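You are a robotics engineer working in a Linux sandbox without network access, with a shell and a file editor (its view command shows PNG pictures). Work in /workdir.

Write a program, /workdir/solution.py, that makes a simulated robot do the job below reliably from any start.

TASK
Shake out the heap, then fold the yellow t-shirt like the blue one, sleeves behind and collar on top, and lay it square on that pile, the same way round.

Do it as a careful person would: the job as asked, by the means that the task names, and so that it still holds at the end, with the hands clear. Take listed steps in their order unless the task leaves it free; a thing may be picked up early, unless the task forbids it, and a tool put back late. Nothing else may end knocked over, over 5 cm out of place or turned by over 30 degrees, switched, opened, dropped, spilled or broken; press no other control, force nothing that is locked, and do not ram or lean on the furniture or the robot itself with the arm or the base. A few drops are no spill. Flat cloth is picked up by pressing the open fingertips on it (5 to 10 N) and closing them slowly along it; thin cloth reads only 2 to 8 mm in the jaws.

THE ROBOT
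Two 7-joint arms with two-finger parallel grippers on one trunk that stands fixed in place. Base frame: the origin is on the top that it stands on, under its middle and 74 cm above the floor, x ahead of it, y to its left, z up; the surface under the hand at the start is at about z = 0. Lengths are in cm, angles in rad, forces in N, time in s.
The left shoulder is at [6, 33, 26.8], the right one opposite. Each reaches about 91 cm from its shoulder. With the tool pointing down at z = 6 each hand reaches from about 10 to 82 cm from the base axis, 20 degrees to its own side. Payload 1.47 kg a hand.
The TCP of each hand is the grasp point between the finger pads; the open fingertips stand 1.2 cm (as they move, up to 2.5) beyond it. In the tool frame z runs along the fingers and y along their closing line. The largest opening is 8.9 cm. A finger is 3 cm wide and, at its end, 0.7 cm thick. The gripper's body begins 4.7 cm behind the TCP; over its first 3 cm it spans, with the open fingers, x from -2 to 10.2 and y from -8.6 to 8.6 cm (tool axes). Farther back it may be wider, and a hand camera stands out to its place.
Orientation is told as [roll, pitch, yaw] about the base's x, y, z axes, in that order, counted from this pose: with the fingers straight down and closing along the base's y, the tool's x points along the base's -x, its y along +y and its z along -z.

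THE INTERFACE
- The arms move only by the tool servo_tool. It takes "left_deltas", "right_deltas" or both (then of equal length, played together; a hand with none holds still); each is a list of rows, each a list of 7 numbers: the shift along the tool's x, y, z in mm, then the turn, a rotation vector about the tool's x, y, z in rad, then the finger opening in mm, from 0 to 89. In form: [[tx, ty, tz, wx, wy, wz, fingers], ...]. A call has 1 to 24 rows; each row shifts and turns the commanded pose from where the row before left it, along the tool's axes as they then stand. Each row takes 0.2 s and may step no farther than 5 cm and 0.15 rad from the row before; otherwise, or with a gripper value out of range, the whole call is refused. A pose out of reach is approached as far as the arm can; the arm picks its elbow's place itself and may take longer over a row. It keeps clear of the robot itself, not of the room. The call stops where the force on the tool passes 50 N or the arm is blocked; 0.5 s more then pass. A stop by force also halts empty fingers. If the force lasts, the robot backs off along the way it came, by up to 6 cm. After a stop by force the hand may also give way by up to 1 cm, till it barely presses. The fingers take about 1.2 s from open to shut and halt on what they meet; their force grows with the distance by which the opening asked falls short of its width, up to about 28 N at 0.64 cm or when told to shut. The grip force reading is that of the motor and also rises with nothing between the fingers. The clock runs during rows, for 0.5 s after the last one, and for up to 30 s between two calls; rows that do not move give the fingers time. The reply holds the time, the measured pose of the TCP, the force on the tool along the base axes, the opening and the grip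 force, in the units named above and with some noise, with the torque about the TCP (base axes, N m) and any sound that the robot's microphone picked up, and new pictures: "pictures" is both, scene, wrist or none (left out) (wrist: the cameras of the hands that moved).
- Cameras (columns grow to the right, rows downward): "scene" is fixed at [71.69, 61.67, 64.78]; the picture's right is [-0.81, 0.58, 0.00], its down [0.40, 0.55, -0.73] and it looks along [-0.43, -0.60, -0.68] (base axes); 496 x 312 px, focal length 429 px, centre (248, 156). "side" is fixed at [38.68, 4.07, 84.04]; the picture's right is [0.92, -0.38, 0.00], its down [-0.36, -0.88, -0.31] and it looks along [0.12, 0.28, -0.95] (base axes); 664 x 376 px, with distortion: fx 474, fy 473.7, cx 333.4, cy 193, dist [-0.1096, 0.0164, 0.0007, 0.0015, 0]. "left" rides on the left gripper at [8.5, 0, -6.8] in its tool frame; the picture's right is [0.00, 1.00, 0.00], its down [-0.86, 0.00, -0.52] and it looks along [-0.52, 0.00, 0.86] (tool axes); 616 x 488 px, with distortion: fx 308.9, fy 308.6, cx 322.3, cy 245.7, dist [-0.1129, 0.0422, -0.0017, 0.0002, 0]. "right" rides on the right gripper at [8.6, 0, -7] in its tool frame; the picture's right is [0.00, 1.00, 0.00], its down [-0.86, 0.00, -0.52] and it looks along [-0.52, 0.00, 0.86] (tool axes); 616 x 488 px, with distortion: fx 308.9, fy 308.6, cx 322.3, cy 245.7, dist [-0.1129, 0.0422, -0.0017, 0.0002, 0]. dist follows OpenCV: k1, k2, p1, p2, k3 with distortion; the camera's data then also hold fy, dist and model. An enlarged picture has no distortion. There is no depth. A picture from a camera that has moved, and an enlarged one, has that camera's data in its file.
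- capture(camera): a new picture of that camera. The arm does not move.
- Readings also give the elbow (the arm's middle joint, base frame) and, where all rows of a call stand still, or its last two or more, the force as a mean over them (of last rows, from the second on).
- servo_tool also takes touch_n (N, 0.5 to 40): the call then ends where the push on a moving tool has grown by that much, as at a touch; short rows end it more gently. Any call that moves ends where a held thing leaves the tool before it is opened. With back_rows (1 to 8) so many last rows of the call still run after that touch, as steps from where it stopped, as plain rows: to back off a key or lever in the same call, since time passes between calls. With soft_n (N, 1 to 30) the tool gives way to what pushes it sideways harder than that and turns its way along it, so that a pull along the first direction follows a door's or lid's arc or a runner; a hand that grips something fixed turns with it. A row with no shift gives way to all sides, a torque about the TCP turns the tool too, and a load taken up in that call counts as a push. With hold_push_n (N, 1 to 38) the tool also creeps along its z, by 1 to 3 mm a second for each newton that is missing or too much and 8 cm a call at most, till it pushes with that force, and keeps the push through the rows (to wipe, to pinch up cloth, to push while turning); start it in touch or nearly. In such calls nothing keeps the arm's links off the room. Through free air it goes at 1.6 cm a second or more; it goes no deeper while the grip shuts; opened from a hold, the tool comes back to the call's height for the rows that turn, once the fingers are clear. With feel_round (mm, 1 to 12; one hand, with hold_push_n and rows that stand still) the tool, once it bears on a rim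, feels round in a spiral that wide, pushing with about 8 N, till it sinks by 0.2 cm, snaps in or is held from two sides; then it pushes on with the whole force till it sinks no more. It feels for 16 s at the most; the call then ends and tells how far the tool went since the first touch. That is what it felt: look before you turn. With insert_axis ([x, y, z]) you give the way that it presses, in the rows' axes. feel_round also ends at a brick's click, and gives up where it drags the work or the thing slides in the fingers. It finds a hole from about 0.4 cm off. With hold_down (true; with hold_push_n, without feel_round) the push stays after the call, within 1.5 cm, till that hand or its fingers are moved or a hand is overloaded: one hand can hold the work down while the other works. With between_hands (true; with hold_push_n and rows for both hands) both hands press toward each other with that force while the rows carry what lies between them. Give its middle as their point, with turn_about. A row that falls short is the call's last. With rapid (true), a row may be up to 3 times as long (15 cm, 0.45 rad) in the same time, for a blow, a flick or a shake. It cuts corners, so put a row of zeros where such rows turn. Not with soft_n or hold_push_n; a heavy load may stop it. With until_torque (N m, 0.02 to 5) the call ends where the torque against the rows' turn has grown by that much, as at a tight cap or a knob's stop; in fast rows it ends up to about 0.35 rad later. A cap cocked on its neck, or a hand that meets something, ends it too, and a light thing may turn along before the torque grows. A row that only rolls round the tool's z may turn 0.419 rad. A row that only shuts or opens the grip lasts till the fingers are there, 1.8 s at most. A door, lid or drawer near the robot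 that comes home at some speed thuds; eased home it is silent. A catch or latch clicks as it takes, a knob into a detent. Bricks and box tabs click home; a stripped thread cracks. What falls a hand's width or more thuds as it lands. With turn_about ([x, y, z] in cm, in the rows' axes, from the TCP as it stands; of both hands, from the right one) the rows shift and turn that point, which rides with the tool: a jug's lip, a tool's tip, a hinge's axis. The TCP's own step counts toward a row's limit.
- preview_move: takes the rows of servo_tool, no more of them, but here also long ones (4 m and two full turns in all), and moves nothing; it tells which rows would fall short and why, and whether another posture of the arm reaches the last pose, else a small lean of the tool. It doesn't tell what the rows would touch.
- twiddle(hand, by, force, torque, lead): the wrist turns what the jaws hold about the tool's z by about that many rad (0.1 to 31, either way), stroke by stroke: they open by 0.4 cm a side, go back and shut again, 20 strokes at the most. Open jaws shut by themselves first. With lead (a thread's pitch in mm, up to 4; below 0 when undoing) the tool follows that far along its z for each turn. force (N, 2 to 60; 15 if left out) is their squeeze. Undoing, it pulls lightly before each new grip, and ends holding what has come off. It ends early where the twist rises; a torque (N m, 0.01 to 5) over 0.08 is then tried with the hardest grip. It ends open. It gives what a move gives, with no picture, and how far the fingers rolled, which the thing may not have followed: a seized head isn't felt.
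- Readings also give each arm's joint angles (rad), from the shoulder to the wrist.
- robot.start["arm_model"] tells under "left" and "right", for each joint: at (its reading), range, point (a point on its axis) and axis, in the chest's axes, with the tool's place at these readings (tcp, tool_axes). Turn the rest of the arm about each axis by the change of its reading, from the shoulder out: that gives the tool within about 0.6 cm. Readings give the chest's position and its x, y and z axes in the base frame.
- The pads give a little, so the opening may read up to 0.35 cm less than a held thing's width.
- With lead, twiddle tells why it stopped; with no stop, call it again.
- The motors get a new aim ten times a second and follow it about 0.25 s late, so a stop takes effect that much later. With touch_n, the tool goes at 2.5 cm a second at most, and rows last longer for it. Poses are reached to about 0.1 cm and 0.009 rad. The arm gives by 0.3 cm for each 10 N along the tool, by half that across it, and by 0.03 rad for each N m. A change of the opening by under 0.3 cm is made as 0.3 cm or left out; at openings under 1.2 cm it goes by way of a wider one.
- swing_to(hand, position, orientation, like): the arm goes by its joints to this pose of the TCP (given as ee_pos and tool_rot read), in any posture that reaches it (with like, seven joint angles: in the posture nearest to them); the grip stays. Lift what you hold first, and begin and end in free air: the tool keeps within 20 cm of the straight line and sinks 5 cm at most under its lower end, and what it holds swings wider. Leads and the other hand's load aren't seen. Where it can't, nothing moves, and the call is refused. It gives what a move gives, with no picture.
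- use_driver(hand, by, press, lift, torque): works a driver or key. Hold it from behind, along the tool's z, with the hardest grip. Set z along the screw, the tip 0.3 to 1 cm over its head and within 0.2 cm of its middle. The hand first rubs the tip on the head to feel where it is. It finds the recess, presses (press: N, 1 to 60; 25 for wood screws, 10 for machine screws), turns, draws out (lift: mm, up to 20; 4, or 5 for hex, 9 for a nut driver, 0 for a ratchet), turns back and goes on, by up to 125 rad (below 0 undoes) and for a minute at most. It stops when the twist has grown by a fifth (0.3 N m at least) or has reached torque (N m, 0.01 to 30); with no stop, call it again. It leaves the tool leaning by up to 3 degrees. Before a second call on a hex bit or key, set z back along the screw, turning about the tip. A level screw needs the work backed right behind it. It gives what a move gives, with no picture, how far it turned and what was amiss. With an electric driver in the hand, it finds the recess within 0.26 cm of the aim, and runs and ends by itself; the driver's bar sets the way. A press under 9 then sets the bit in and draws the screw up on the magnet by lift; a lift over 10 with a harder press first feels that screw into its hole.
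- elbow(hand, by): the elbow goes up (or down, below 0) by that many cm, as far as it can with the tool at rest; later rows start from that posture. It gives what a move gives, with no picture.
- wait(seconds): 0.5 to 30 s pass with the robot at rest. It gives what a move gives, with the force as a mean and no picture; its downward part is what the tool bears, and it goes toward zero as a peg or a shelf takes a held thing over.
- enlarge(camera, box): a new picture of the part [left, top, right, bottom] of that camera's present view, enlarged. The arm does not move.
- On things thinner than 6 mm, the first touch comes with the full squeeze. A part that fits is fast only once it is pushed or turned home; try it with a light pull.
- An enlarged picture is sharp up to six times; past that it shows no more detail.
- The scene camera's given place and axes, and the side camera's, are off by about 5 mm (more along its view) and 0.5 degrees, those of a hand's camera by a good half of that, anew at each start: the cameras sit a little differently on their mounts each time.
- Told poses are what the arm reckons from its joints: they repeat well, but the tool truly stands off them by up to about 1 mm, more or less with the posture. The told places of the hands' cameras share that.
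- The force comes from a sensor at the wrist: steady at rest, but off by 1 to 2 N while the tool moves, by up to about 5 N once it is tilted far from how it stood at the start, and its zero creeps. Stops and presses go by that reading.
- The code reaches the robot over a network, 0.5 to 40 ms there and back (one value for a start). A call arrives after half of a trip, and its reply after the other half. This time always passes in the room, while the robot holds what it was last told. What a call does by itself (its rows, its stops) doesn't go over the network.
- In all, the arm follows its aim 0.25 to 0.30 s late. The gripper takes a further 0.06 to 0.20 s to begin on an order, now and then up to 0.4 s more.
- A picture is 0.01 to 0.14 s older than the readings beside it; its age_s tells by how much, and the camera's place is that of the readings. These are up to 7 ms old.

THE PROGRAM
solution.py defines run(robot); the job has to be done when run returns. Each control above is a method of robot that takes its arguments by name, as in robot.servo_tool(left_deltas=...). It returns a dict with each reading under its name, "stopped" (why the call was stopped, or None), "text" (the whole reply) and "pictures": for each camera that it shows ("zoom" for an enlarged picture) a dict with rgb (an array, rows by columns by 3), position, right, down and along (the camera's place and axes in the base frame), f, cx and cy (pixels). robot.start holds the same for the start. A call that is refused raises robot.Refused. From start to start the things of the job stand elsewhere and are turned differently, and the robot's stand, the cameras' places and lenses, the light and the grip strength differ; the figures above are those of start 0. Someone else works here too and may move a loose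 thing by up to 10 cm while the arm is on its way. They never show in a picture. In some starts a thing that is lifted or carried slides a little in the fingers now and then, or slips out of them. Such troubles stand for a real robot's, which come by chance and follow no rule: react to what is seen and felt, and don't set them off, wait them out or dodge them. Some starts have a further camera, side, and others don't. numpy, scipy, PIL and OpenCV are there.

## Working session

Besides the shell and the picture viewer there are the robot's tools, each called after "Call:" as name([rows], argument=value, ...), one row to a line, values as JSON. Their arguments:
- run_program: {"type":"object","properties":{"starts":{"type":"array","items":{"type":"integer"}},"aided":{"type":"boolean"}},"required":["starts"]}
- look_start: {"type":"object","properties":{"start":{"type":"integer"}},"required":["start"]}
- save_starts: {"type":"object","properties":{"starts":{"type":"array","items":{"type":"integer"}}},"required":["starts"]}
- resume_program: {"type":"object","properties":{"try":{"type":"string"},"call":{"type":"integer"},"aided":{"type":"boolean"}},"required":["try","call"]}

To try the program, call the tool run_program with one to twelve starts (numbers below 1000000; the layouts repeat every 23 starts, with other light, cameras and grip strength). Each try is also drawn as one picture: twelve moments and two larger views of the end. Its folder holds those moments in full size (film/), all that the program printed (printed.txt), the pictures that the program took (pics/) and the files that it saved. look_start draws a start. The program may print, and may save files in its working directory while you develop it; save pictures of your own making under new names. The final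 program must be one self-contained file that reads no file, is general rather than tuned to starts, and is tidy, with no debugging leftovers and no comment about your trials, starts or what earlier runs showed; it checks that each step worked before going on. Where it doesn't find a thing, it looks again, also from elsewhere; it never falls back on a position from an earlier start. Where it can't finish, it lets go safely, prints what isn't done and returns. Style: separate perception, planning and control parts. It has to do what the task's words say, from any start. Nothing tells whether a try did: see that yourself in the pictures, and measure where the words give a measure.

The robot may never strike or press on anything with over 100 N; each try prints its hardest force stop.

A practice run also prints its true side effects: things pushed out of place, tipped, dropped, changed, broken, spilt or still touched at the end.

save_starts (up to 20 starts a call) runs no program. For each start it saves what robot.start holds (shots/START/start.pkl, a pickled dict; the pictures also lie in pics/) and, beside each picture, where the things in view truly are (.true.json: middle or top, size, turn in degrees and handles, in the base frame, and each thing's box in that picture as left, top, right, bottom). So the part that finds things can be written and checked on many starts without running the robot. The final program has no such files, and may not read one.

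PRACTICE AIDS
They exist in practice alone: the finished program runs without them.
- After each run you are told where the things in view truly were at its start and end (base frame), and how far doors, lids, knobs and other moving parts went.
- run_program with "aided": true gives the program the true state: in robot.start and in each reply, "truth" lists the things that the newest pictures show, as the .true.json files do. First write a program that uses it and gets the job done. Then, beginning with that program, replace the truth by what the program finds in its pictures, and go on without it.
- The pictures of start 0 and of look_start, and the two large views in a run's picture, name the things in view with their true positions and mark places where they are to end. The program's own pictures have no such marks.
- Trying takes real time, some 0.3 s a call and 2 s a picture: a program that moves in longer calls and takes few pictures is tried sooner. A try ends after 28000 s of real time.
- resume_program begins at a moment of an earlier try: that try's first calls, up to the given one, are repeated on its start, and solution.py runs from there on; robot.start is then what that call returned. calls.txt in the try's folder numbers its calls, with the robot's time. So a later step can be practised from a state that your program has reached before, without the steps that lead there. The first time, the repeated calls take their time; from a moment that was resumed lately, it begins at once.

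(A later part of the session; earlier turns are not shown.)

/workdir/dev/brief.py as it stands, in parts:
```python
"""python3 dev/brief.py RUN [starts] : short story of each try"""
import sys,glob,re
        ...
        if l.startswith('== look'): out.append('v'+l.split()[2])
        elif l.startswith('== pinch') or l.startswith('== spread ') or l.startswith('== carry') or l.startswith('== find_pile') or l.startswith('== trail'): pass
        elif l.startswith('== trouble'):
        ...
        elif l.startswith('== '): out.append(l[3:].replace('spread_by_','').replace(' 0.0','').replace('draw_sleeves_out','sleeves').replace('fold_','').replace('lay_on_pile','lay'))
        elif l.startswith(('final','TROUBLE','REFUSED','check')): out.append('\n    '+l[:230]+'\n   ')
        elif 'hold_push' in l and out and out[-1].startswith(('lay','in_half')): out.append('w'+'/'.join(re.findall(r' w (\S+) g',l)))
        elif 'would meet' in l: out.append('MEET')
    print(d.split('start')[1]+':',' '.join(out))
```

```bash
cd /workdir && python3 - <<'EOF'
s=open('dev/brief.py').read()
s=s.replace("l.startswith('== trail')","l.startswith('== trail') or l.startswith('== stack')").replace("out.append('\\n    '+l[:230]+'\\n   ')","out.append('\\n    '+l.replace('size/out/square/collar/front/place ','')[:150]+'\\n   ')")
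s=s.replace("elif 'would meet' in l","elif 'STOP' in l and 'changed by as much' not in l: out.append('STOP'+l.split()[0])\n        elif 'would meet' in l")
open('dev/brief.py','w').write(s)
EOF
python3 dev/brief.py 016
```

```text
24: v1 tips v2 hem v3 sleeves side 1 v4 side -1 v5 in_half v6 lay v7 
    check table [52.0, -0.1] 0.0 20.4 16.6 [0.34, 0.38, 0.55, 0.06, 0.47] top 3.7
    v8 
    check pile [2.53, 4.15] 0.56 20.58 17.05 [0.19, 2.75, 0.97, 1.5, 7.25, 4.43] top 8.1
    !the folded shirt is not right: something sticks out, its collar is not let_go v9 fetch tail v10 apex tips STOP#117 !stopped in row 22 (left hand): the force on the tool passed its limit  let_go v11 tail v12 apex tail v13 apex tail v14 apex tips v15 hem v16 turn_round v17 hem v18 sleeves side 1 v19 side -1 v20 in_half v21 lay v22 
    check table [50.12, -1.23] 0.04 20.4 16.37 [0.42, 0.49, 0.57, 0.38, 0.48] top 4.8
    v23 
    check pile [3.84, -1.63] 0.18 21.0 17.08 [0.14, 0.56, 0.87, 0.19, 0.42, 2.22] top 7.7
    !the folded shirt is not right: it does not lie square on the pile let_go
25: v1 tips draw_in v2 tips v3 hem v4 turn_round !an arm cannot follow its path let_go v5 tail v6 apex tail v7 apex tips v8 apex tail v9 apex tips v10 apex tips v11 apex tail v12 apex tips let_go
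26: v1 tips v2 hem v3 sleeves side 1 v4 side -1 v5 in_half v6 lay v7 
    check table [48.11, -1.15] 0.02 19.64 16.16 [0.41, 0.24, 0.24, 0.06, 0.55] top 3.8
    v8 
    check pile [-0.76, 1.44] -0.08 20.82 17.57 [0.21, 0.78, 1.0, 0.19, 0.44, 0.99] top 11.1
    pat v9 
    check pile [-0.32, 1.39] -0.05 20.18 17.75 [0.28, 0.84, 0.65, 0.12, 0.46, 0.88] top 8.5
   
27: v1 tips draw_in v2 tips v3 hem v4 turn_round v5 hem v6 turn_round !an arm cannot follow its path let_go v7 tail v8 apex tips v9 hem v10 turn_round v11 hem v12 hem v13 sleeves side 1 v14 side -1 v15 in_half v16 lay v17 
    check table [48.73, 0.64] 0.03 20.32 15.26 [0.75, 0.25, 0.43, 0.25, 0.5] top 4.0
    v18 
    check pile [0.23, -0.92] 0.02 21.4 16.28 [0.35, 0.33, 0.39, 0.19, 0.47, 0.64] top 9.2
    pat v19 
    check pile [0.1, -0.85] 0.03 21.38 16.3 [0.34, 0.31, 0.42, 0.0, 0.52, 0.65] top 7.6
   
28: v1 tips v2 hem STOP#26 !stopped in row 7 (right hand): the force on the tool passed its limit  let_go set_down v3 hem v4 sleeves side 1 v5 MEET MEET side -1 v6 in_half v7 lay v8 
    check table [49.3, -0.4] -0.0 20.2 16.0 [0.41, 0.14, 0.23, 0.12, 0.51] top 4.6
    v9 
    check pile [-0.53, 0.28] -0.03 20.75 16.04 [0.4, 0.8, 0.39, 0.06, 0.48, 0.45] top 8.2
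    pat v10 
    check pile [-0.63, 0.29] -0.03 20.92 16.13 [0.36, 0.52, 0.4, 0.0, 0.48, 0.43] top 7.4
   
29: v1 tips draw_in !the fingers did not take the cloth let_go v2 tips draw_in v3 tips v4 hem v5 turn_round !an arm cannot follow its path let_go v6 tail v7 apex tips v8 hem v9 turn_round v10 hem v11 sleeves side 1 v12 side -1 v13 in_half v14 lay v15 
    check table [49.11, 4.16] -0.03 19.66 15.2 [0.62, 0.27, 0.3, 0.06, 0.51] top 4.3
    STOP#195 !stopped in row 4 (right hand): the force on the tool passed its limit  let_go set_down
30: v1 tips v2 hem v3 sleeves side 1 v4 side -1 v5 in_half v6 lay v7 
    check table [48.47, 0.85] 0.04 19.77 16.41 [0.34, 0.35, 0.37, 0.63, 0.49] top 4.1
    v8 
    check pile [-0.39, -1.05] 0.04 20.16 17.07 [0.18, 1.04, 0.53, 0.69, 0.45, 0.6] top 8.2
    pat v9 
    check pile [-0.4, -0.93] 0.07 20.36 17.14 [0.1, 0.59, 0.6, 0.75, 0.49, 0.66] top 7.4
   
31: v1 tips v2 hem v3 turn_round !an arm cannot follow its path let_go v4 tail v5 hem v6 sleeves side 1 v7 side -1 v8 in_half v9 lay v10 
    check table [46.48, 2.65] 0.05 20.72 16.71 [0.28, 0.23, 0.22, 0.06, 3.05] top 5.1
    !the folded shirt is not right: its front is not on top let_go
32: v1 tips v2 hem v3 sleeves side 1 v4 side -1 v5 in_half v6 lay v7 
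    check table [49.45, -1.06] -0.02 20.05 16.82 [0.31, 0.21, 0.27, 0.06, 0.49] top 5.5
    v8 
    check pile [0.17, 0.52] -0.0 21.04 17.42 [0.08, 0.4, 0.55, 0.13, 0.46, 0.26] top 8.4
    pat v9 
    check pile [-0.11, 0.61] 0.01 20.76 17.4 [0.06, 0.52, 0.47, 0.06, 0.48, 0.3] top 7.4
   
33: v1 tips v2 hem v3 sleeves side 1 v4 side -1 v5 in_half v6 lay v7 
    check table [48.8, -0.3] 0.0 20.0 15.8 [0.45, 0.56, 0.28, 0.62, 0.5] top 3.8
    v8 
    check pile [0.58, 0.61] -0.1 20.02 16.74 [0.15, 0.54, 0.79, 0.62, 0.47, 0.69] top 9.8
    pat v9 
    check pile [0.78, 0.53] -0.08 19.92 16.75 [0.18, 0.43, 0.65, 0.56, 0.52, 0.67] top 9.2
   
34: v1 tips v2 hem v3 sleeves side 1 v4 side -1 v5 in_half v6 lay v7 
    check table [49.41, -1.16] -0.02 20.26 16.05 [0.58, 0.27, 0.19, 0.06, 0.53] top 4.0
    v8 
    check pile [-0.29, 0.08] -0.04 21.27 16.89 [0.24, 0.4, 0.55, 0.13, 0.44, 0.32] top 8.2
    pat v9 
    check pile [-0.5, 0.19] -0.03 21.33 16.8 [0.28, 0.58, 0.48, 0.0, 0.45, 0.35] top 7.3
   
35: v1 tips v2 hem v3 turn_round v4 hem v5 turn_round v6 hem v7 sleeves side 1 v8 side -1 v9 in_half v10 lay v11 
    check table [47.41, 1.86] 0.05 20.36 15.91 [0.42, 0.42, 0.21, 0.37, 0.52] top 4.0
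    v12 
    check pile [4.22, -2.94] 0.08 18.95 16.11 [0.64, 0.53, 0.53, 0.37, 0.52, 2.27] top 7.4
    !the folded shirt is not right: it does not lie square on the pile let_go
```

```bash
cd /workdir && python3 dev/zoom.py 400 17 016/24/7 016/24/8 016/24/22 016/24/23 016/26/7 016/26/8 016/33/7 016/33/8 016/35/11 016/35/12 016/30/7 016/30/8 ; for s in 24 26 33 35 29 30; do echo $s; grep -A14 "^check table" runs/016_start$s/log.txt | grep -E "^#|  !" | sed 's/ w=[0-9]*//; s/servo //' | cut -c1-215 | head -9; done
```

```text
24
#77 12  t=191.4 l p 54.2,15.1,15.1 F -0.7,0.0,-0.1 w 8.84 g 0 q 0.3,0.2,0.1,2.0,-0.0,0.9,-1.2 
#78 swing 0 {'hand': 'right'} t=194.7 r p 54.1,-15.5,15.1 F -0.4,0.1,-0.3 w 8.88 g 0 q 0.3,0.2,0.0,2.0,-0.0,0.9,1.9 
#79 9  t=197.1 l p 60.6,6.9,3.2 F -0.8,-0.2,1.0 w 6.68 g 0 q 0.2,0.7,0.2,1.8,0.3,0.6,-1.4 | r p 60.0,-6.6,3.2 F -0.3,0.0,1.0 w 5.80 g 0 q 0.4,0.7,0.0,1.7,0.0,0.8,2.0 
#80 7 {'hold_push_n': 7.0} t=199.7 l p 57.6,6.7,3.5 F -0.9,1.0,10.9 w 0.81 g 21 q 0.2,0.6,0.2,1.9,0.3,0.6,-1.4 | r p 57.3,-6.5,3.3 F 0.5,0.1,5.8 w 0.48 g 23 q 0.4,0.6,0.0,1.8,0.0,0.7,2.0 
#81 24  t=205.8 l p 32.1,-31.1,25.7 F -1.2,-1.1,-0.4 w 0.75 g 20 q 0.7,0.5,0.5,1.5,0.2,0.8,-0.5 | r p 33.9,-44.5,26.0 F -0.2,0.7,-0.1 w 0.44 g 23 q 0.2,-0.5,-0.3,2.4,-0.4,1.4,1.5 
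#82 8  t=208.8 l p 18.1,-43.9,26.2 F -1.0,-0.9,-0.1 w 0.75 g 19 q 1.0,0.9,0.5,1.0,0.2,0.9,-0.3 | r p 20.3,-57.0,26.2 F -0.1,0.4,-0.2 w 0.44 g 23 q -0.0,-0.7,-0.4,2.5,-0.8,1.6,1.2 
#83 14  t=212.2 l p 32.0,-41.6,8.3 F -1.2,-1.0,-0.5 w 0.72 g 19 q 1.1,1.0,0.2,1.1,-0.1,0.5,-0.2 | r p 34.0,-54.8,8.1 F -0.7,0.8,0.8 w 0.44 g 23 q -0.0,-0.2,-0.6,2.8,-0.8,0.5,1.5 
#84 1  t=214.2 l p 32.0,-41.6,8.3 F -1.1,-0.3,-0.1 w 1.92 g 0 q 1.1,1.0,0.2,1.1,-0.1,0.5,-0.2 | r p 34.0,-54.9,8.0 F 0.0,0.0,-0.1 w 1.64 g 0 q -0.0,-0.2,-0.6,2.8,-0.8,0.5,1.5 
#85 7  t=216.3 l p 36.4,-40.9,15.6 F -1.3,0.0,-0.2 w 3.45 g 0 q 1.0,1.0,0.2,1.0,-0.1,0.7,-0.2 | r p 38.4,-54.0,15.4 F -0.3,-0.2,-0.3 w 3.35 g 0 q 0.1,-0.3,-0.6,2.6,-0.7,0.7,1.4 
26
#78 12  t=192.2 l p 50.7,14.0,15.2 F -0.2,-0.3,0.3 w 8.83 g 0 q -0.1,0.2,0.5,2.1,-0.1,0.9,-1.1 
#79 swing 0 {'hand': 'right'} t=195.5 r p 50.6,-16.6,15.2 F 0.2,0.1,-0.2 w 8.87 g 0 q 0.3,0.1,0.1,2.1,-0.0,0.9,1.9 
#80 9  t=198.0 l p 56.7,5.9,3.3 F -0.3,-0.1,0.7 w 5.83 g 0 q -0.1,0.6,0.5,1.9,-0.1,0.5,-1.1 | r p 56.5,-7.6,3.2 F 0.3,-0.1,1.5 w 5.79 g 0 q 0.4,0.6,0.0,1.9,0.0,0.7,2.0 
#81 7 {'hold_push_n': 7.0} t=200.6 l p 54.0,5.7,3.3 F 1.1,-0.1,5.8 w 0.51 g 20 q -0.1,0.6,0.6,2.0,-0.1,0.5,-1.1 | r p 53.8,-7.6,3.3 F 0.2,-0.5,7.8 w 0.65 g 21 q 0.4,0.5,0.0,2.0,0.0,0.6,2.0 
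#82 24  t=206.8 l p 32.2,-32.5,25.8 F -0.4,-0.8,-0.3 w 0.51 g 19 q 0.5,0.7,0.8,1.4,-0.1,0.8,-0.4 | r p 32.5,-46.2,25.8 F -0.1,1.6,0.1 w 0.61 g 20 q 0.1,-0.5,-0.3,2.4,-0.4,1.5,1.5 
#83 7  t=208.9 l p 20.2,-41.4,26.1 F -0.3,-0.8,-0.3 w 0.51 g 19 q 0.8,1.0,0.9,1.0,0.0,1.0,-0.3 | r p 20.2,-54.7,26.1 F -0.1,1.4,0.0 w 0.55 g 20 q -0.0,-0.6,-0.4,2.5,-0.7,1.7,1.3 
#84 14  t=212.3 l p 34.3,-41.2,8.2 F -1.0,-0.1,2.0 w 0.47 g 20 q 0.9,1.1,0.5,1.0,-0.3,0.6,-0.3 | r p 34.2,-54.3,8.0 F -0.7,0.8,1.4 w 0.55 g 18 q 0.0,-0.2,-0.6,2.7,-0.8,0.5,1.6 
#85 1  t=214.3 l p 34.3,-41.2,8.1 F 0.1,0.0,1.1 w 1.67 g 0 q 0.9,1.1,0.5,1.0,-0.3,0.6,-0.3 | r p 34.2,-54.3,8.0 F 0.1,0.7,0.0 w 1.77 g 0 q 0.0,-0.2,-0.6,2.7,-0.8,0.5,1.6 
#86 7  t=216.4 l p 38.8,-41.0,15.6 F -0.3,-0.1,0.5 w 3.40 g 0 q 0.9,1.1,0.5,0.9,-0.3,0.8,-0.4 | r p 38.7,-54.2,15.3 F 0.0,0.9,-0.3 w 3.36 g 0 q 0.1,-0.3,-0.6,2.6,-0.6,0.8,1.5 
33
#79 12  t=183.5 l p 50.9,15.0,15.2 F -0.3,0.3,-0.1 w 8.87 g 0 q 0.1,0.1,0.3,2.1,-0.1,0.9,-1.1 
#80 swing 0 {'hand': 'right'} t=186.7 r p 51.0,-15.9,15.2 F -0.1,0.3,0.3 w 8.87 g 0 q 0.3,0.1,0.1,2.1,-0.0,0.9,1.9 
#81 9  t=189.1 l p 57.0,6.5,3.4 F -0.1,0.5,0.5 w 5.95 g 0 q 0.1,0.6,0.4,1.9,0.2,0.6,-1.3 | r p 57.1,-7.0,3.1 F 0.1,0.1,2.9 w 6.39 g 1 q 0.4,0.6,0.0,1.8,0.0,0.7,2.0 
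#82 7 {'hold_push_n': 7.0} t=191.7 l p 54.2,6.2,3.1 F 1.0,0.5,5.9 w 0.71 g 23 q 0.1,0.5,0.4,2.0,0.2,0.5,-1.3 | r p 54.2,-7.0,3.4 F -0.6,-0.9,9.6 w 0.65 g 17 q 0.5,0.5,0.0,2.0,0.0,0.6,2.0 
#83 24  t=198.4 l p 31.6,-32.8,25.7 F -0.1,1.5,-0.7 w 0.68 g 22 q 0.7,0.6,0.6,1.4,0.0,0.8,-0.4 | r p 32.4,-46.2,25.8 F 0.0,-0.3,0.6 w 0.56 g 28 q 0.1,-0.5,-0.3,2.4,-0.4,1.5,1.5 
#84 7  t=200.5 l p 19.3,-41.7,26.0 F 0.2,0.7,-0.7 w 0.68 g 22 q 0.9,0.9,0.7,1.0,0.1,1.0,-0.3 | r p 19.8,-54.9,26.1 F 0.3,0.7,0.2 w 0.53 g 28 q 0.0,-0.6,-0.4,2.5,-0.7,1.7,1.3 
#85 13  t=203.6 l p 33.1,-41.1,8.3 F 0.0,0.6,0.6 w 0.65 g 21 q 1.0,1.1,0.4,1.1,-0.2,0.6,-0.3 | r p 33.6,-54.4,8.2 F -0.2,0.7,1.6 w 0.47 g 28 q 0.0,-0.2,-0.6,2.7,-0.8,0.5,1.6 
#86 1  t=204.8 l p 33.1,-41.1,8.2 F -0.3,0.8,0.2 w 1.83 g 0 q 1.0,1.1,0.4,1.1,-0.2,0.6,-0.3 | r p 33.7,-54.4,8.2 F 0.3,0.7,0.3 w 1.67 g 0 q 0.0,-0.2,-0.6,2.7,-0.8,0.5,1.6 
#87 7  t=206.9 l p 37.6,-40.8,15.7 F -0.1,0.9,0.2 w 3.35 g 0 q 0.9,1.0,0.4,1.0,-0.1,0.7,-0.4 | r p 38.1,-54.2,15.6 F -0.1,0.3,0.5 w 3.41 g 0 q 0.1,-0.3,-0.6,2.6,-0.6,0.8,1.5 
35
#120 12  t=319.0 l p 50.7,17.6,15.2 F 0.2,0.3,-0.1 w 8.89 g 0 q 0.1,0.1,0.2,2.1,-0.0,0.9,-1.2 
#121 swing 0 {'hand': 'right'} t=323.0 r p 50.4,-13.2,15.2 F -0.7,0.8,-0.2 w 8.89 g 0 q 0.4,0.1,0.0,2.1,-0.0,0.9,1.9 
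#122 9  t=325.4 l p 56.6,9.4,3.3 F -0.1,0.3,0.5 w 5.88 g 0 q 0.1,0.5,0.3,2.0,0.2,0.5,-1.4 | r p 56.4,-4.1,3.2 F -1.0,0.5,2.0 w 5.80 g 0 q 0.5,0.6,0.0,1.8,0.0,0.7,2.0 
#123 7 {'hold_push_n': 7.0} t=328.0 l p 53.9,9.0,3.1 F 0.7,0.1,5.8 w 0.68 g 16 q 0.1,0.5,0.3,2.1,0.3,0.5,-1.4 | r p 53.8,-4.2,3.3 F 0.6,-0.4,7.2 w 0.60 g 20 q 0.5,0.5,0.1,1.9,0.0,0.7,2.0 
#124 24  t=333.5 l p 35.0,-31.8,26.9 F 0.1,-0.6,-0.4 w 0.60 g 14 q 0.6,0.7,0.6,1.3,0.1,0.9,-0.5 | r p 34.9,-45.1,27.2 F -1.0,0.9,0.5 w 0.57 g 18 q 0.2,-0.4,-0.3,2.3,-0.4,1.5,1.5 
#125 6  t=335.2 l p 23.1,-38.1,27.4 F -0.3,-0.2,-0.3 w 0.60 g 14 q 0.8,0.8,0.7,1.2,0.2,1.0,-0.4 | r p 23.1,-51.3,27.4 F -1.5,0.9,0.8 w 0.52 g 18 q 0.1,-0.6,-0.3,2.4,-0.6,1.8,1.4 
#126 14  t=338.6 l p 38.2,-37.3,8.5 F 0.0,0.1,0.0 w 0.52 g 24 q 0.9,1.0,0.3,1.2,-0.1,0.5,-0.4 | r p 38.1,-50.6,8.6 F -2.2,0.6,2.6 w 0.52 g 18 q 0.1,-0.1,-0.5,2.7,-0.7,0.6,1.7 
#127 1  t=339.7 l p 38.3,-37.3,8.5 F 0.0,0.3,0.2 w 1.72 g 0 q 0.9,1.0,0.3,1.2,-0.1,0.5,-0.4 | r p 38.2,-50.5,8.4 F -1.0,0.1,0.9 w 1.72 g 0 q 0.1,-0.1,-0.5,2.7,-0.7,0.6,1.7 
#128 7  t=341.7 l p 42.6,-37.1,15.9 F -0.3,0.0,-0.5 w 3.43 g 0 q 0.9,1.0,0.4,1.0,-0.1,0.7,-0.5 | r p 42.6,-50.3,15.9 F -1.3,0.2,0.1 w 3.43 g 0 q 0.2,-0.2,-0.5,2.5,-0.5,0.8,1.6 
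29
#189 13  t=459.4 l p 51.6,19.4,15.2 F -0.8,0.1,-0.1 w 8.87 g 0 q 0.1,0.1,0.2,2.1,-0.0,0.9,-1.3 
#190 swing 0 {'hand': 'right'} t=463.4 r p 51.6,-11.4,15.2 F 0.7,-0.7,-0.2 w 8.83 g 0 q 0.4,0.2,-0.0,2.0,0.0,0.9,2.0 
#191 8  t=465.5 l p 57.4,11.0,3.3 F -0.8,0.2,0.5 w 5.79 g 0 q 0.1,0.5,0.3,2.0,0.3,0.6,-1.5 | r p 57.5,-2.6,3.1 F 0.5,-0.5,1.4 w 5.83 g 0 q 0.5,0.7,0.0,1.7,0.0,0.7,2.1 
#192 7 {'hold_push_n': 7.0} t=468.2 l p 54.7,10.8,3.1 F 0.3,0.1,4.7 w 0.61 g 19 q 0.1,0.5,0.3,2.1,0.3,0.5,-1.5 | r p 54.9,-2.5,3.3 F 1.8,-0.3,6.7 w 0.61 g 18 q 0.5,0.6,0.0,1.8,0.0,0.7,2.1 
#193 24  t=473.6 l p 30.4,-26.4,25.9 F 0.0,6.5,-3.8 w 0.55 g 18 q 0.5,0.4,0.6,1.6,0.3,0.9,-0.7 | r p 30.1,-40.0,26.5 F -0.4,-6.9,2.8 w 0.55 g 17 q 0.3,-0.6,-0.3,2.4,-0.4,1.6,1.7 
#194 6  t=475.3 l p 18.5,-31.4,26.0 F 3.8,12.9,-7.9 w 0.55 g 16 q 0.6,0.5,0.8,1.6,0.4,0.8,-0.6 | r p 18.2,-45.2,26.8 F -3.6,-13.0,7.2 w 0.55 g 17 q 0.2,-0.8,-0.3,2.6,-0.5,1.9,1.6 
#195 14  t=476.5 l p 18.5,-32.0,24.5 F -1.1,0.2,-0.4 w 0.55 g 16 q 0.6,0.6,0.8,1.6,0.4,0.9,-0.6 | r p 18.9,-45.1,23.9 F 0.4,-0.3,-0.1 w 0.55 g 18 q 0.2,-0.7,-0.3,2.6,-0.5,1.8,1.6 STOP stopped in row 4 (right hand): 
     ! stops so far: 1, the hardest at 50 N
#196 1  t=477.2 l p 18.5,-32.0,24.5 F -3.0,4.5,0.3 w 0.55 g 17 q 0.6,0.6,0.8,1.6,0.4,0.9,-0.6 | r p 18.9,-45.2,23.9 F 2.6,-4.8,-0.7 w 0.55 g 17 q 0.2,-0.7,-0.3,2.6,-0.5,1.8,1.6 
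30
#77 12  t=194.1 l p 51.1,16.6,15.1 F -0.2,0.2,0.5 w 8.88 g 0 q 0.4,0.1,-0.0,2.1,0.0,0.9,-1.2 
#78 swing 0 {'hand': 'right'} t=197.3 r p 50.8,-14.2,15.1 F -0.1,0.1,-0.3 w 8.88 g 0 q 0.4,0.1,0.0,2.1,-0.0,0.9,1.9 
#79 8  t=199.5 l p 56.8,8.4,3.3 F -0.2,0.3,0.6 w 5.77 g 0 q 0.3,0.5,0.1,2.0,0.5,0.6,-1.5 | r p 56.8,-5.2,3.1 F -0.4,-0.2,0.8 w 5.80 g 0 q 0.4,0.6,0.0,1.8,0.0,0.7,2.0 
#80 7 {'hold_push_n': 7.0} t=201.4 l p 54.2,8.2,3.2 F 1.4,0.2,7.0 w 0.56 g 9 q 0.3,0.5,0.1,2.1,0.5,0.5,-1.5 | r p 54.2,-5.2,3.3 F 1.9,0.6,6.8 w 0.73 g 7 q 0.5,0.5,0.0,1.9,0.0,0.7,2.0 
#81 3  t=204.1 l p 54.3,8.1,3.4 F -0.1,-0.2,1.6 w 0.48 g 21 q 0.3,0.5,0.1,2.1,0.5,0.5,-1.5 | r p 54.3,-5.1,3.5 F 0.1,0.5,1.7 w 0.53 g 17 q 0.5,0.5,0.0,1.9,0.0,0.7,2.0 
#82 24  t=210.3 l p 33.3,-31.1,25.9 F -0.3,-0.4,-0.5 w 0.48 g 21 q 0.8,0.5,0.4,1.5,0.4,0.8,-0.7 | r p 33.0,-44.6,25.8 F 0.1,0.6,-0.4 w 0.48 g 18 q 0.2,-0.5,-0.3,2.4,-0.4,1.5,1.5 
#83 8  t=212.5 l p 20.6,-42.6,26.4 F 0.1,-0.6,-0.3 w 0.45 g 21 q 1.0,0.9,0.5,0.9,0.4,1.0,-0.5 | r p 20.4,-56.1,26.2 F 0.1,0.7,-0.2 w 0.48 g 17 q -0.0,-0.6,-0.4,2.5,-0.7,1.7,1.3 
#84 14  t=216.8 l p 34.9,-42.5,8.3 F -0.5,0.0,0.2 w 0.45 g 21 q 1.1,1.1,0.2,0.9,0.1,0.7,-0.5 | r p 34.5,-55.7,8.4 F -0.3,0.7,0.4 w 0.48 g 17 q 0.0,-0.2,-0.7,2.7,-0.8,0.5,1.6 
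#85 1  t=218.1 l p 34.9,-42.5,8.3 F 0.0,0.1,0.2 w 1.65 g 0 q 1.1,1.1,0.2,0.9,0.1,0.7,-0.5 | r p 34.5,-55.7,8.4 F 0.3,0.1,-0.2 w 1.68 g 0 q 0.0,-0.2,-0.7,2.7,-0.8,0.5,1.6 
```

View /workdir/view/a.png

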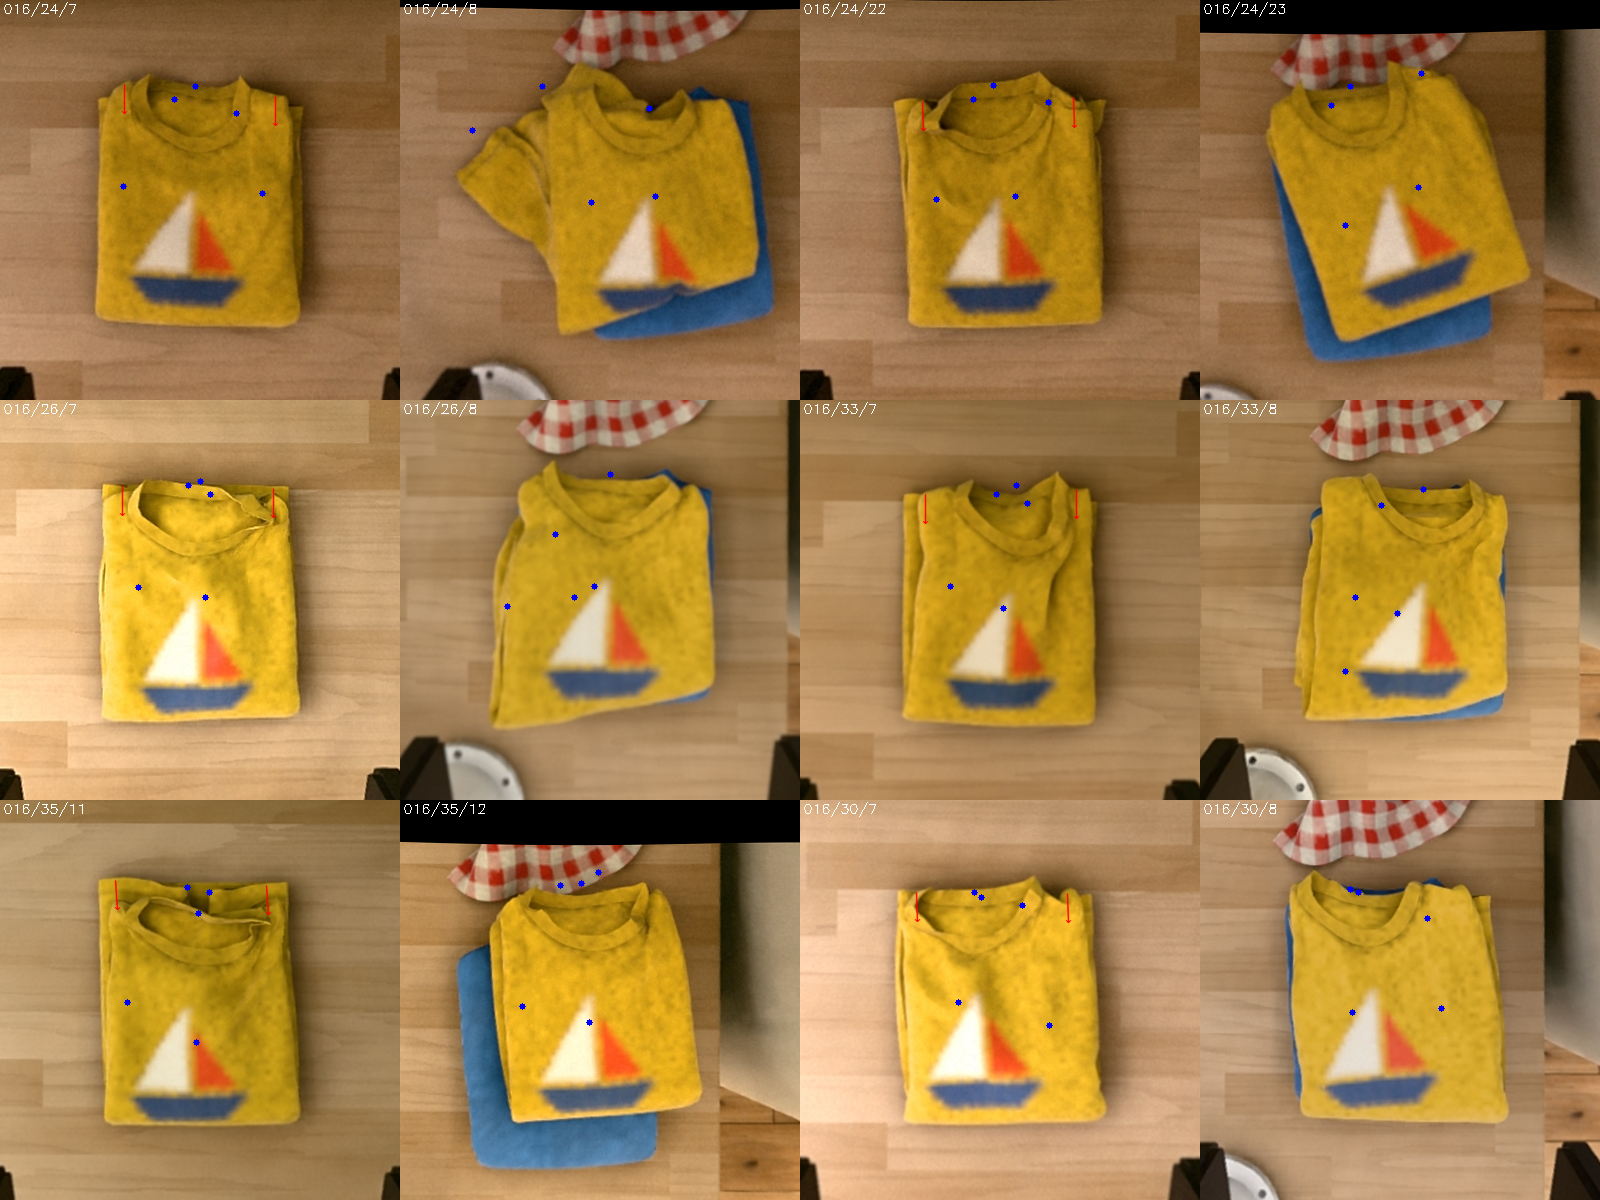

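```bash
cd /workdir && f(){ sed 's/ w=[0-9]*//; s/servo //; s/ g [0-9]*//g' | cut -c1-235; }; echo 28; grep -B5 -A1 "STOP stopped in row 7" runs/016_start28/log.txt | f | head -9; grep -o "row 7.*" runs/016_start28/log.txt | head -2; echo 24; grep -B4 "^#117" runs/016_start24/log.txt | f; for s in 25 31; do echo $s; sed -n '/== turn_round/,/== let_go/p' runs/016_start$s/log.txt | f | head -18; done; python3 dev/brief.py 012 | cut -c1-60
```

```text
28
== look 2 top 2.8 area 1014.76 print 7.44 w 31.44 l 29.98 m 0.44 rise [1.0, 0.04] hem [29.36, -1.56]
== spread_by_hem
== pinch left [29.0, 11.85] [1.0, 0.04] facing -1.53
== pinch right [30.22, -14.96] [1.0, 0.04] facing 1.61
#25 22  t=58.4 l p 29.3,12.1,2.7 F -0.3,0.2,1.0 w 4.25 q 1.4,-0.1,-0.7,2.8,-0.1,0.4,-0.7 | r p 30.4,-14.8,2.6 F -0.4,-0.5,1.0 w 4.32 q 0.2,-0.1,0.5,2.8,0.1,0.4,-1.0 
#26 7 {'hold_push_n': 7.0} t=60.3 l p 31.1,11.9,2.8 F -0.6,-0.3,1.8 w 0.31 q 1.4,-0.0,-0.7,2.8,-0.0,0.4,-0.8 | r p 32.3,-14.7,2.7 F 0.3,-0.7,5.6 w 0.31 q 0.1,-0.0,0.5,2.8,0.0,0.4,-1.0 STOP stopped in row 7 (right hand): the force on th
     ! stops so far: 1, the hardest at 50 N
row 7 (right hand): the force on the tool passed its limit at 50 N (the readings are from after the
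row 7 (right hand): the force on the tool passed its limit at 50 N (the readings are from after the stop); the commanded pose is now the measured one
24
== spread_by_apex
== spread_by_tips
== pinch left [61.0, 22.93] [-0.42, -0.91] facing -0.43
== pinch right [33.12, -9.2] [0.97, 0.26] facing 1.83
#117 24  t=295.4 l p 61.1,22.5,7.6 F -0.3,0.3,0.4 w 4.84 q 0.4,0.5,-0.2,1.9,0.2,0.8,-0.3 | r p 33.6,-9.1,7.4 F -0.1,0.6,-1.0 w 4.84 q 0.0,-0.1,0.7,2.6,0.1,0.6,-1.2 STOP stopped in row 22 (left hand): the force on the tool passed its li
25
== turn_round
== pinch left [59.21, 13.88] [-1.0, -0.02] facing -4.69
== pinch right [59.8, -12.93] [-1.0, -0.02] facing -4.69
#46 24  t=116.0 l p 59.0,13.8,2.6 F -0.4,0.4,1.0 w 4.36 q 1.1,0.8,-0.8,1.8,0.8,0.9,1.5 | r p 59.7,-13.0,2.7 F 0.2,0.1,0.9 w 4.28 q 0.5,0.6,-0.2,1.8,0.1,0.7,-1.3 
#47 7 {'hold_push_n': 7.0} t=117.9 l p 57.0,13.8,2.6 F 1.7,-0.1,6.2 w 0.36 q 1.1,0.8,-0.9,1.9,0.8,0.8,1.5 | r p 57.8,-13.0,2.7 F 1.6,0.1,5.3 w 0.32 q 0.5,0.6,-0.1,1.9,0.1,0.7,-1.3 
#48 3  t=119.9 l p 57.1,13.8,2.7 F -0.2,0.0,2.8 w 0.29 q 1.1,0.8,-0.9,1.9,0.8,0.8,1.5 | r p 57.9,-13.0,2.7 F 0.3,0.3,1.8 w 0.25 q 0.5,0.6,-0.1,1.9,0.1,0.7,-1.3 
#49 24  t=125.3 l p 43.7,1.8,43.3 F -0.2,0.5,0.2 w 0.29 q 2.7,-0.1,-1.9,1.4,-0.2,1.6,0.8 | r p 18.0,2.0,43.1 F -0.1,0.0,-0.5 w 0.25 q 0.4,-0.4,0.6,1.8,0.2,1.7,1.0 
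#50 13  t=129.2 l p 49.0,-7.1,3.1 F -0.3,0.6,0.4 w 0.32 q 3.1,-1.1,-2.0,1.7,-1.0,1.1,1.3 | r p 23.1,-7.1,3.1 F 0.0,0.1,0.3 w 0.25 q 0.3,-0.1,0.7,2.8,0.2,0.4,0.9 
#51 1  t=131.1 l p 49.0,-7.1,3.1 F -0.2,0.7,0.5 w 1.51 q 3.1,-1.1,-2.0,1.7,-1.0,1.1,1.3 | r p 23.2,-7.2,3.1 F 0.1,0.1,-0.3 w 1.44 q 0.3,-0.1,0.7,2.8,0.2,0.4,0.9 
#52 7  t=132.6 l p 49.0,-10.2,3.3 F 0.2,0.6,0.6 w 2.59 q 3.1,-1.5,-1.6,1.5,-1.5,1.6,1.4 | r p 23.1,-10.6,3.3 F -0.2,0.0,0.0 w 2.63 q 0.4,-0.2,0.6,2.9,0.3,0.4,0.7 
     ! left hand out of reach, approached as far as the arm can: row 4 (row 4: joint 1 at its end (1 is at the shoulder); short by 0.4 cm and 0.0 rad)
#53 3  t=133.5 l p 49.0,-10.2,3.3 F -0.4,0.3,0.3 w 2.59 q 3.1,-1.6,-1.5,1.5,-1.6,1.6,1.4 | r p 23.1,-11.7,3.3 F 0.1,-0.5,-0.4 w 2.63 q 0.4,-0.2,0.6,2.9,0.3,0.4,0.7 
     ! left hand out of reach, approached as far as the arm can: row 1 (row 1: joint 1 at its end (1 is at the shoulder); short by 1.4 cm and 0.0 rad)
#54 2  t=134.7 l p 49.0,-10.2,3.5 F -0.3,0.3,0.6 w 3.38 q 3.1,-1.5,-1.6,1.5,-1.5,1.6,1.4 | r p 23.2,-11.6,6.3 F 0.0,0.0,-0.1 w 3.46 q 0.4,-0.4,0.6,2.9,0.4,0.6,0.6 
     ! left hand out of reach, approached as far as the arm can: row 1 (row 1: joint 1 at its end (1 is at the shoulder); short by 3.2 cm and 0.0 rad)
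== trouble in turn_round an arm cannot follow its path
== let_go
31
== turn_round
== pinch left [59.19, 16.8] [-1.0, -0.02] facing -4.7
== pinch right [59.3, -9.82] [-1.0, -0.02] facing -4.7
#39 23  t=97.2 l p 59.3,16.8,2.8 F 0.0,-0.1,0.3 w 4.32 q 1.1,0.8,-0.9,1.8,0.8,0.9,1.4 | r p 59.1,-9.8,2.8 F -0.1,-0.1,0.5 w 4.24 q 0.7,0.7,-0.3,1.8,0.3,0.8,-1.3 
#40 7 {'hold_push_n': 7.0} t=99.2 l p 57.4,16.8,2.7 F 1.5,0.1,6.0 w 0.19 q 1.1,0.8,-0.9,1.9,0.8,0.9,1.4 | r p 57.3,-9.7,2.8 F 1.7,-0.2,6.3 w 0.32 q 0.7,0.6,-0.3,1.9,0.2,0.7,-1.3 
#41 3  t=100.9 r p 57.3,-9.7,2.8 F -0.5,-0.2,2.0 w 0.29 q 0.7,0.6,-0.3,1.9,0.2,0.7,-1.3 
#42 24  t=106.3 l p 43.6,1.7,43.6 F 0.0,0.0,-0.4 w 0.19 q 2.7,-0.1,-1.8,1.4,-0.2,1.6,0.8 | r p 18.4,1.8,43.6 F -0.3,0.1,-0.7 w 0.29 q 0.6,-0.3,0.4,1.7,0.2,1.7,1.1 
#43 13  t=110.3 l p 48.7,-7.0,3.0 F 0.0,0.2,0.1 w 0.19 q 3.1,-1.1,-2.0,1.7,-1.0,1.1,1.3 | r p 23.3,-7.0,3.2 F -0.2,-0.1,0.4 w 0.29 q 0.6,-0.1,0.5,2.8,0.1,0.4,0.9 
#44 1  t=112.2 l p 48.7,-7.0,3.0 F 0.1,0.1,0.0 w 1.41 q 3.1,-1.1,-2.0,1.7,-1.0,1.1,1.3 | r p 23.3,-7.0,3.1 F -0.3,0.1,0.7 w 1.47 q 0.6,-0.1,0.5,2.8,0.1,0.4,0.9 
#45 7  t=113.8 l p 48.8,-10.3,3.3 F 0.0,0.1,-0.1 w 2.59 q 3.1,-1.5,-1.6,1.5,-1.5,1.5,1.4 | r p 23.4,-11.5,3.4 F 0.0,-0.1,-0.3 w 2.56 q 0.6,-0.2,0.4,2.9,0.2,0.4,0.8 
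     ! left hand out of reach, approached as far as the arm can: row 5 (row 5: joint 1 at its end (1 is at the shoulder); short by 1.1 cm and 0.0 rad)
#46 3  t=114.6 l p 48.8,-10.3,3.3 F 0.0,0.1,0.1 w 2.59 q 3.1,-1.5,-1.6,1.5,-1.5,1.5,1.4 | r p 23.3,-11.4,3.4 F -0.6,0.1,0.3 w 2.56 q 0.6,-0.2,0.4,2.9,0.2,0.4,0.8 
     ! left hand out of reach, approached as far as the arm can: row 1 (row 1: joint 1 at its end (1 is at the shoulder); short by 1.2 cm and 0.0 rad)
#47 2  t=115.9 l p 48.7,-10.5,4.2 F 0.1,0.1,0.0 w 3.39 q 3.1,-1.5,-1.6,1.5,-1.5,1.6,1.4 | r p 23.4,-11.5,6.4 F -0.2,-0.2,-0.2 w 3.36 q 0.6,-0.3,0.4,2.9,0.2,0.6,0.7 
     ! left hand out of reach, approached as far as the arm can: row 1 (row 1: joint 1 at its end (1 is at the shoulder); short by 2.2 cm and 0.0 rad)
== trouble in turn_round an arm cannot follow its path
== let_go
0: v1 tips v2 hem v3 sleeves side 1 v4 side -1 v5 in_half v6
    TROUBLE stopped in row 13 (right hand): the force on the
   
1: v1 tips v2 hem v3 sleeves side 1 v4 side -1 v5 in_half v6
    TROUBLE stopped in row 13 (right hand): the force on the
   
2: v1 tips v2 hem v3 sleeves side 1 v4 side -1 v5 in_half v6
    TROUBLE stopped in row 15 (right hand): the force on the
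   
3: v1 tips v2 hem v3 sleeves side 1 v4 side -1 v5 in_half v6
    TROUBLE the fingers did not take the cloth
   
4: v1 tips v2 hem v3 sleeves side 1 v4 MEET MEET side -1 v5 
    TROUBLE stopped in row 14 (right hand): the force on the
   
5: v1 tips v2 hem v3 sleeves side 1 v4 side -1 v5 in_half v6
    TROUBLE an arm cannot follow its path
   
6: v1 tips draw_in v2 tips v3 hem v4 sleeves side 1 v5 MEET 
    TROUBLE an arm cannot follow its path
   
7: v1 tips v2 hem v3 sleeves side 1 v4 side -1 v5 in_half v6
    TROUBLE stopped in row 14 (right hand): the force on the
   
8: v1 tips v2 hem v3 sleeves side 1 v4 side -1 v5 in_half v6
    TROUBLE an arm cannot follow its path
   
9: v1 tips v2 hem v3 sleeves side 1 v4 side -1 v5 in_half v6
    TROUBLE stopped in row 16 (right hand): the force on the
   
10: v1 tips v2 hem v3 sleeves side 1 v4 side -1 v5 in_half v
    TROUBLE an arm cannot follow its path
   
11: v1 tips v2 hem v3 sleeves side 1 v4 side -1 v5 in_half v
    TROUBLE an arm cannot follow its path
   
```

```bash
cd /workdir && python3 dev/zoom.py 320 30 016/25/1 016/25/2 016/25/3 016/25/4 016/26/1 016/27/1 016/27/2 016/27/3 016/27/5 016/27/6 016/29/1 016/29/3 016/29/4 016/31/6 016/31/5; grep -h "== look" runs/016_start31/log.txt | cut -c1-110 | sed -n 5,7p
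```

```text
== look 5 top 2.3 area 1080.52 print 0.0 w 31.82 l 31.54 m 0.28 rise [1.0, 0.02] hem [27.43, 4.13]
== look 6 top 3.6 area 1361.88 print 0.0 w 32.0 l 42.95 m 0.32 rise [-1.0, -0.01] hem [59.69, 3.23]
== look 7 top 2.4 area 1331.08 print 0.0 w 31.81 l 39.56 m 0.27 rise [-1.0, 0.01] hem [56.51, 3.24]
```

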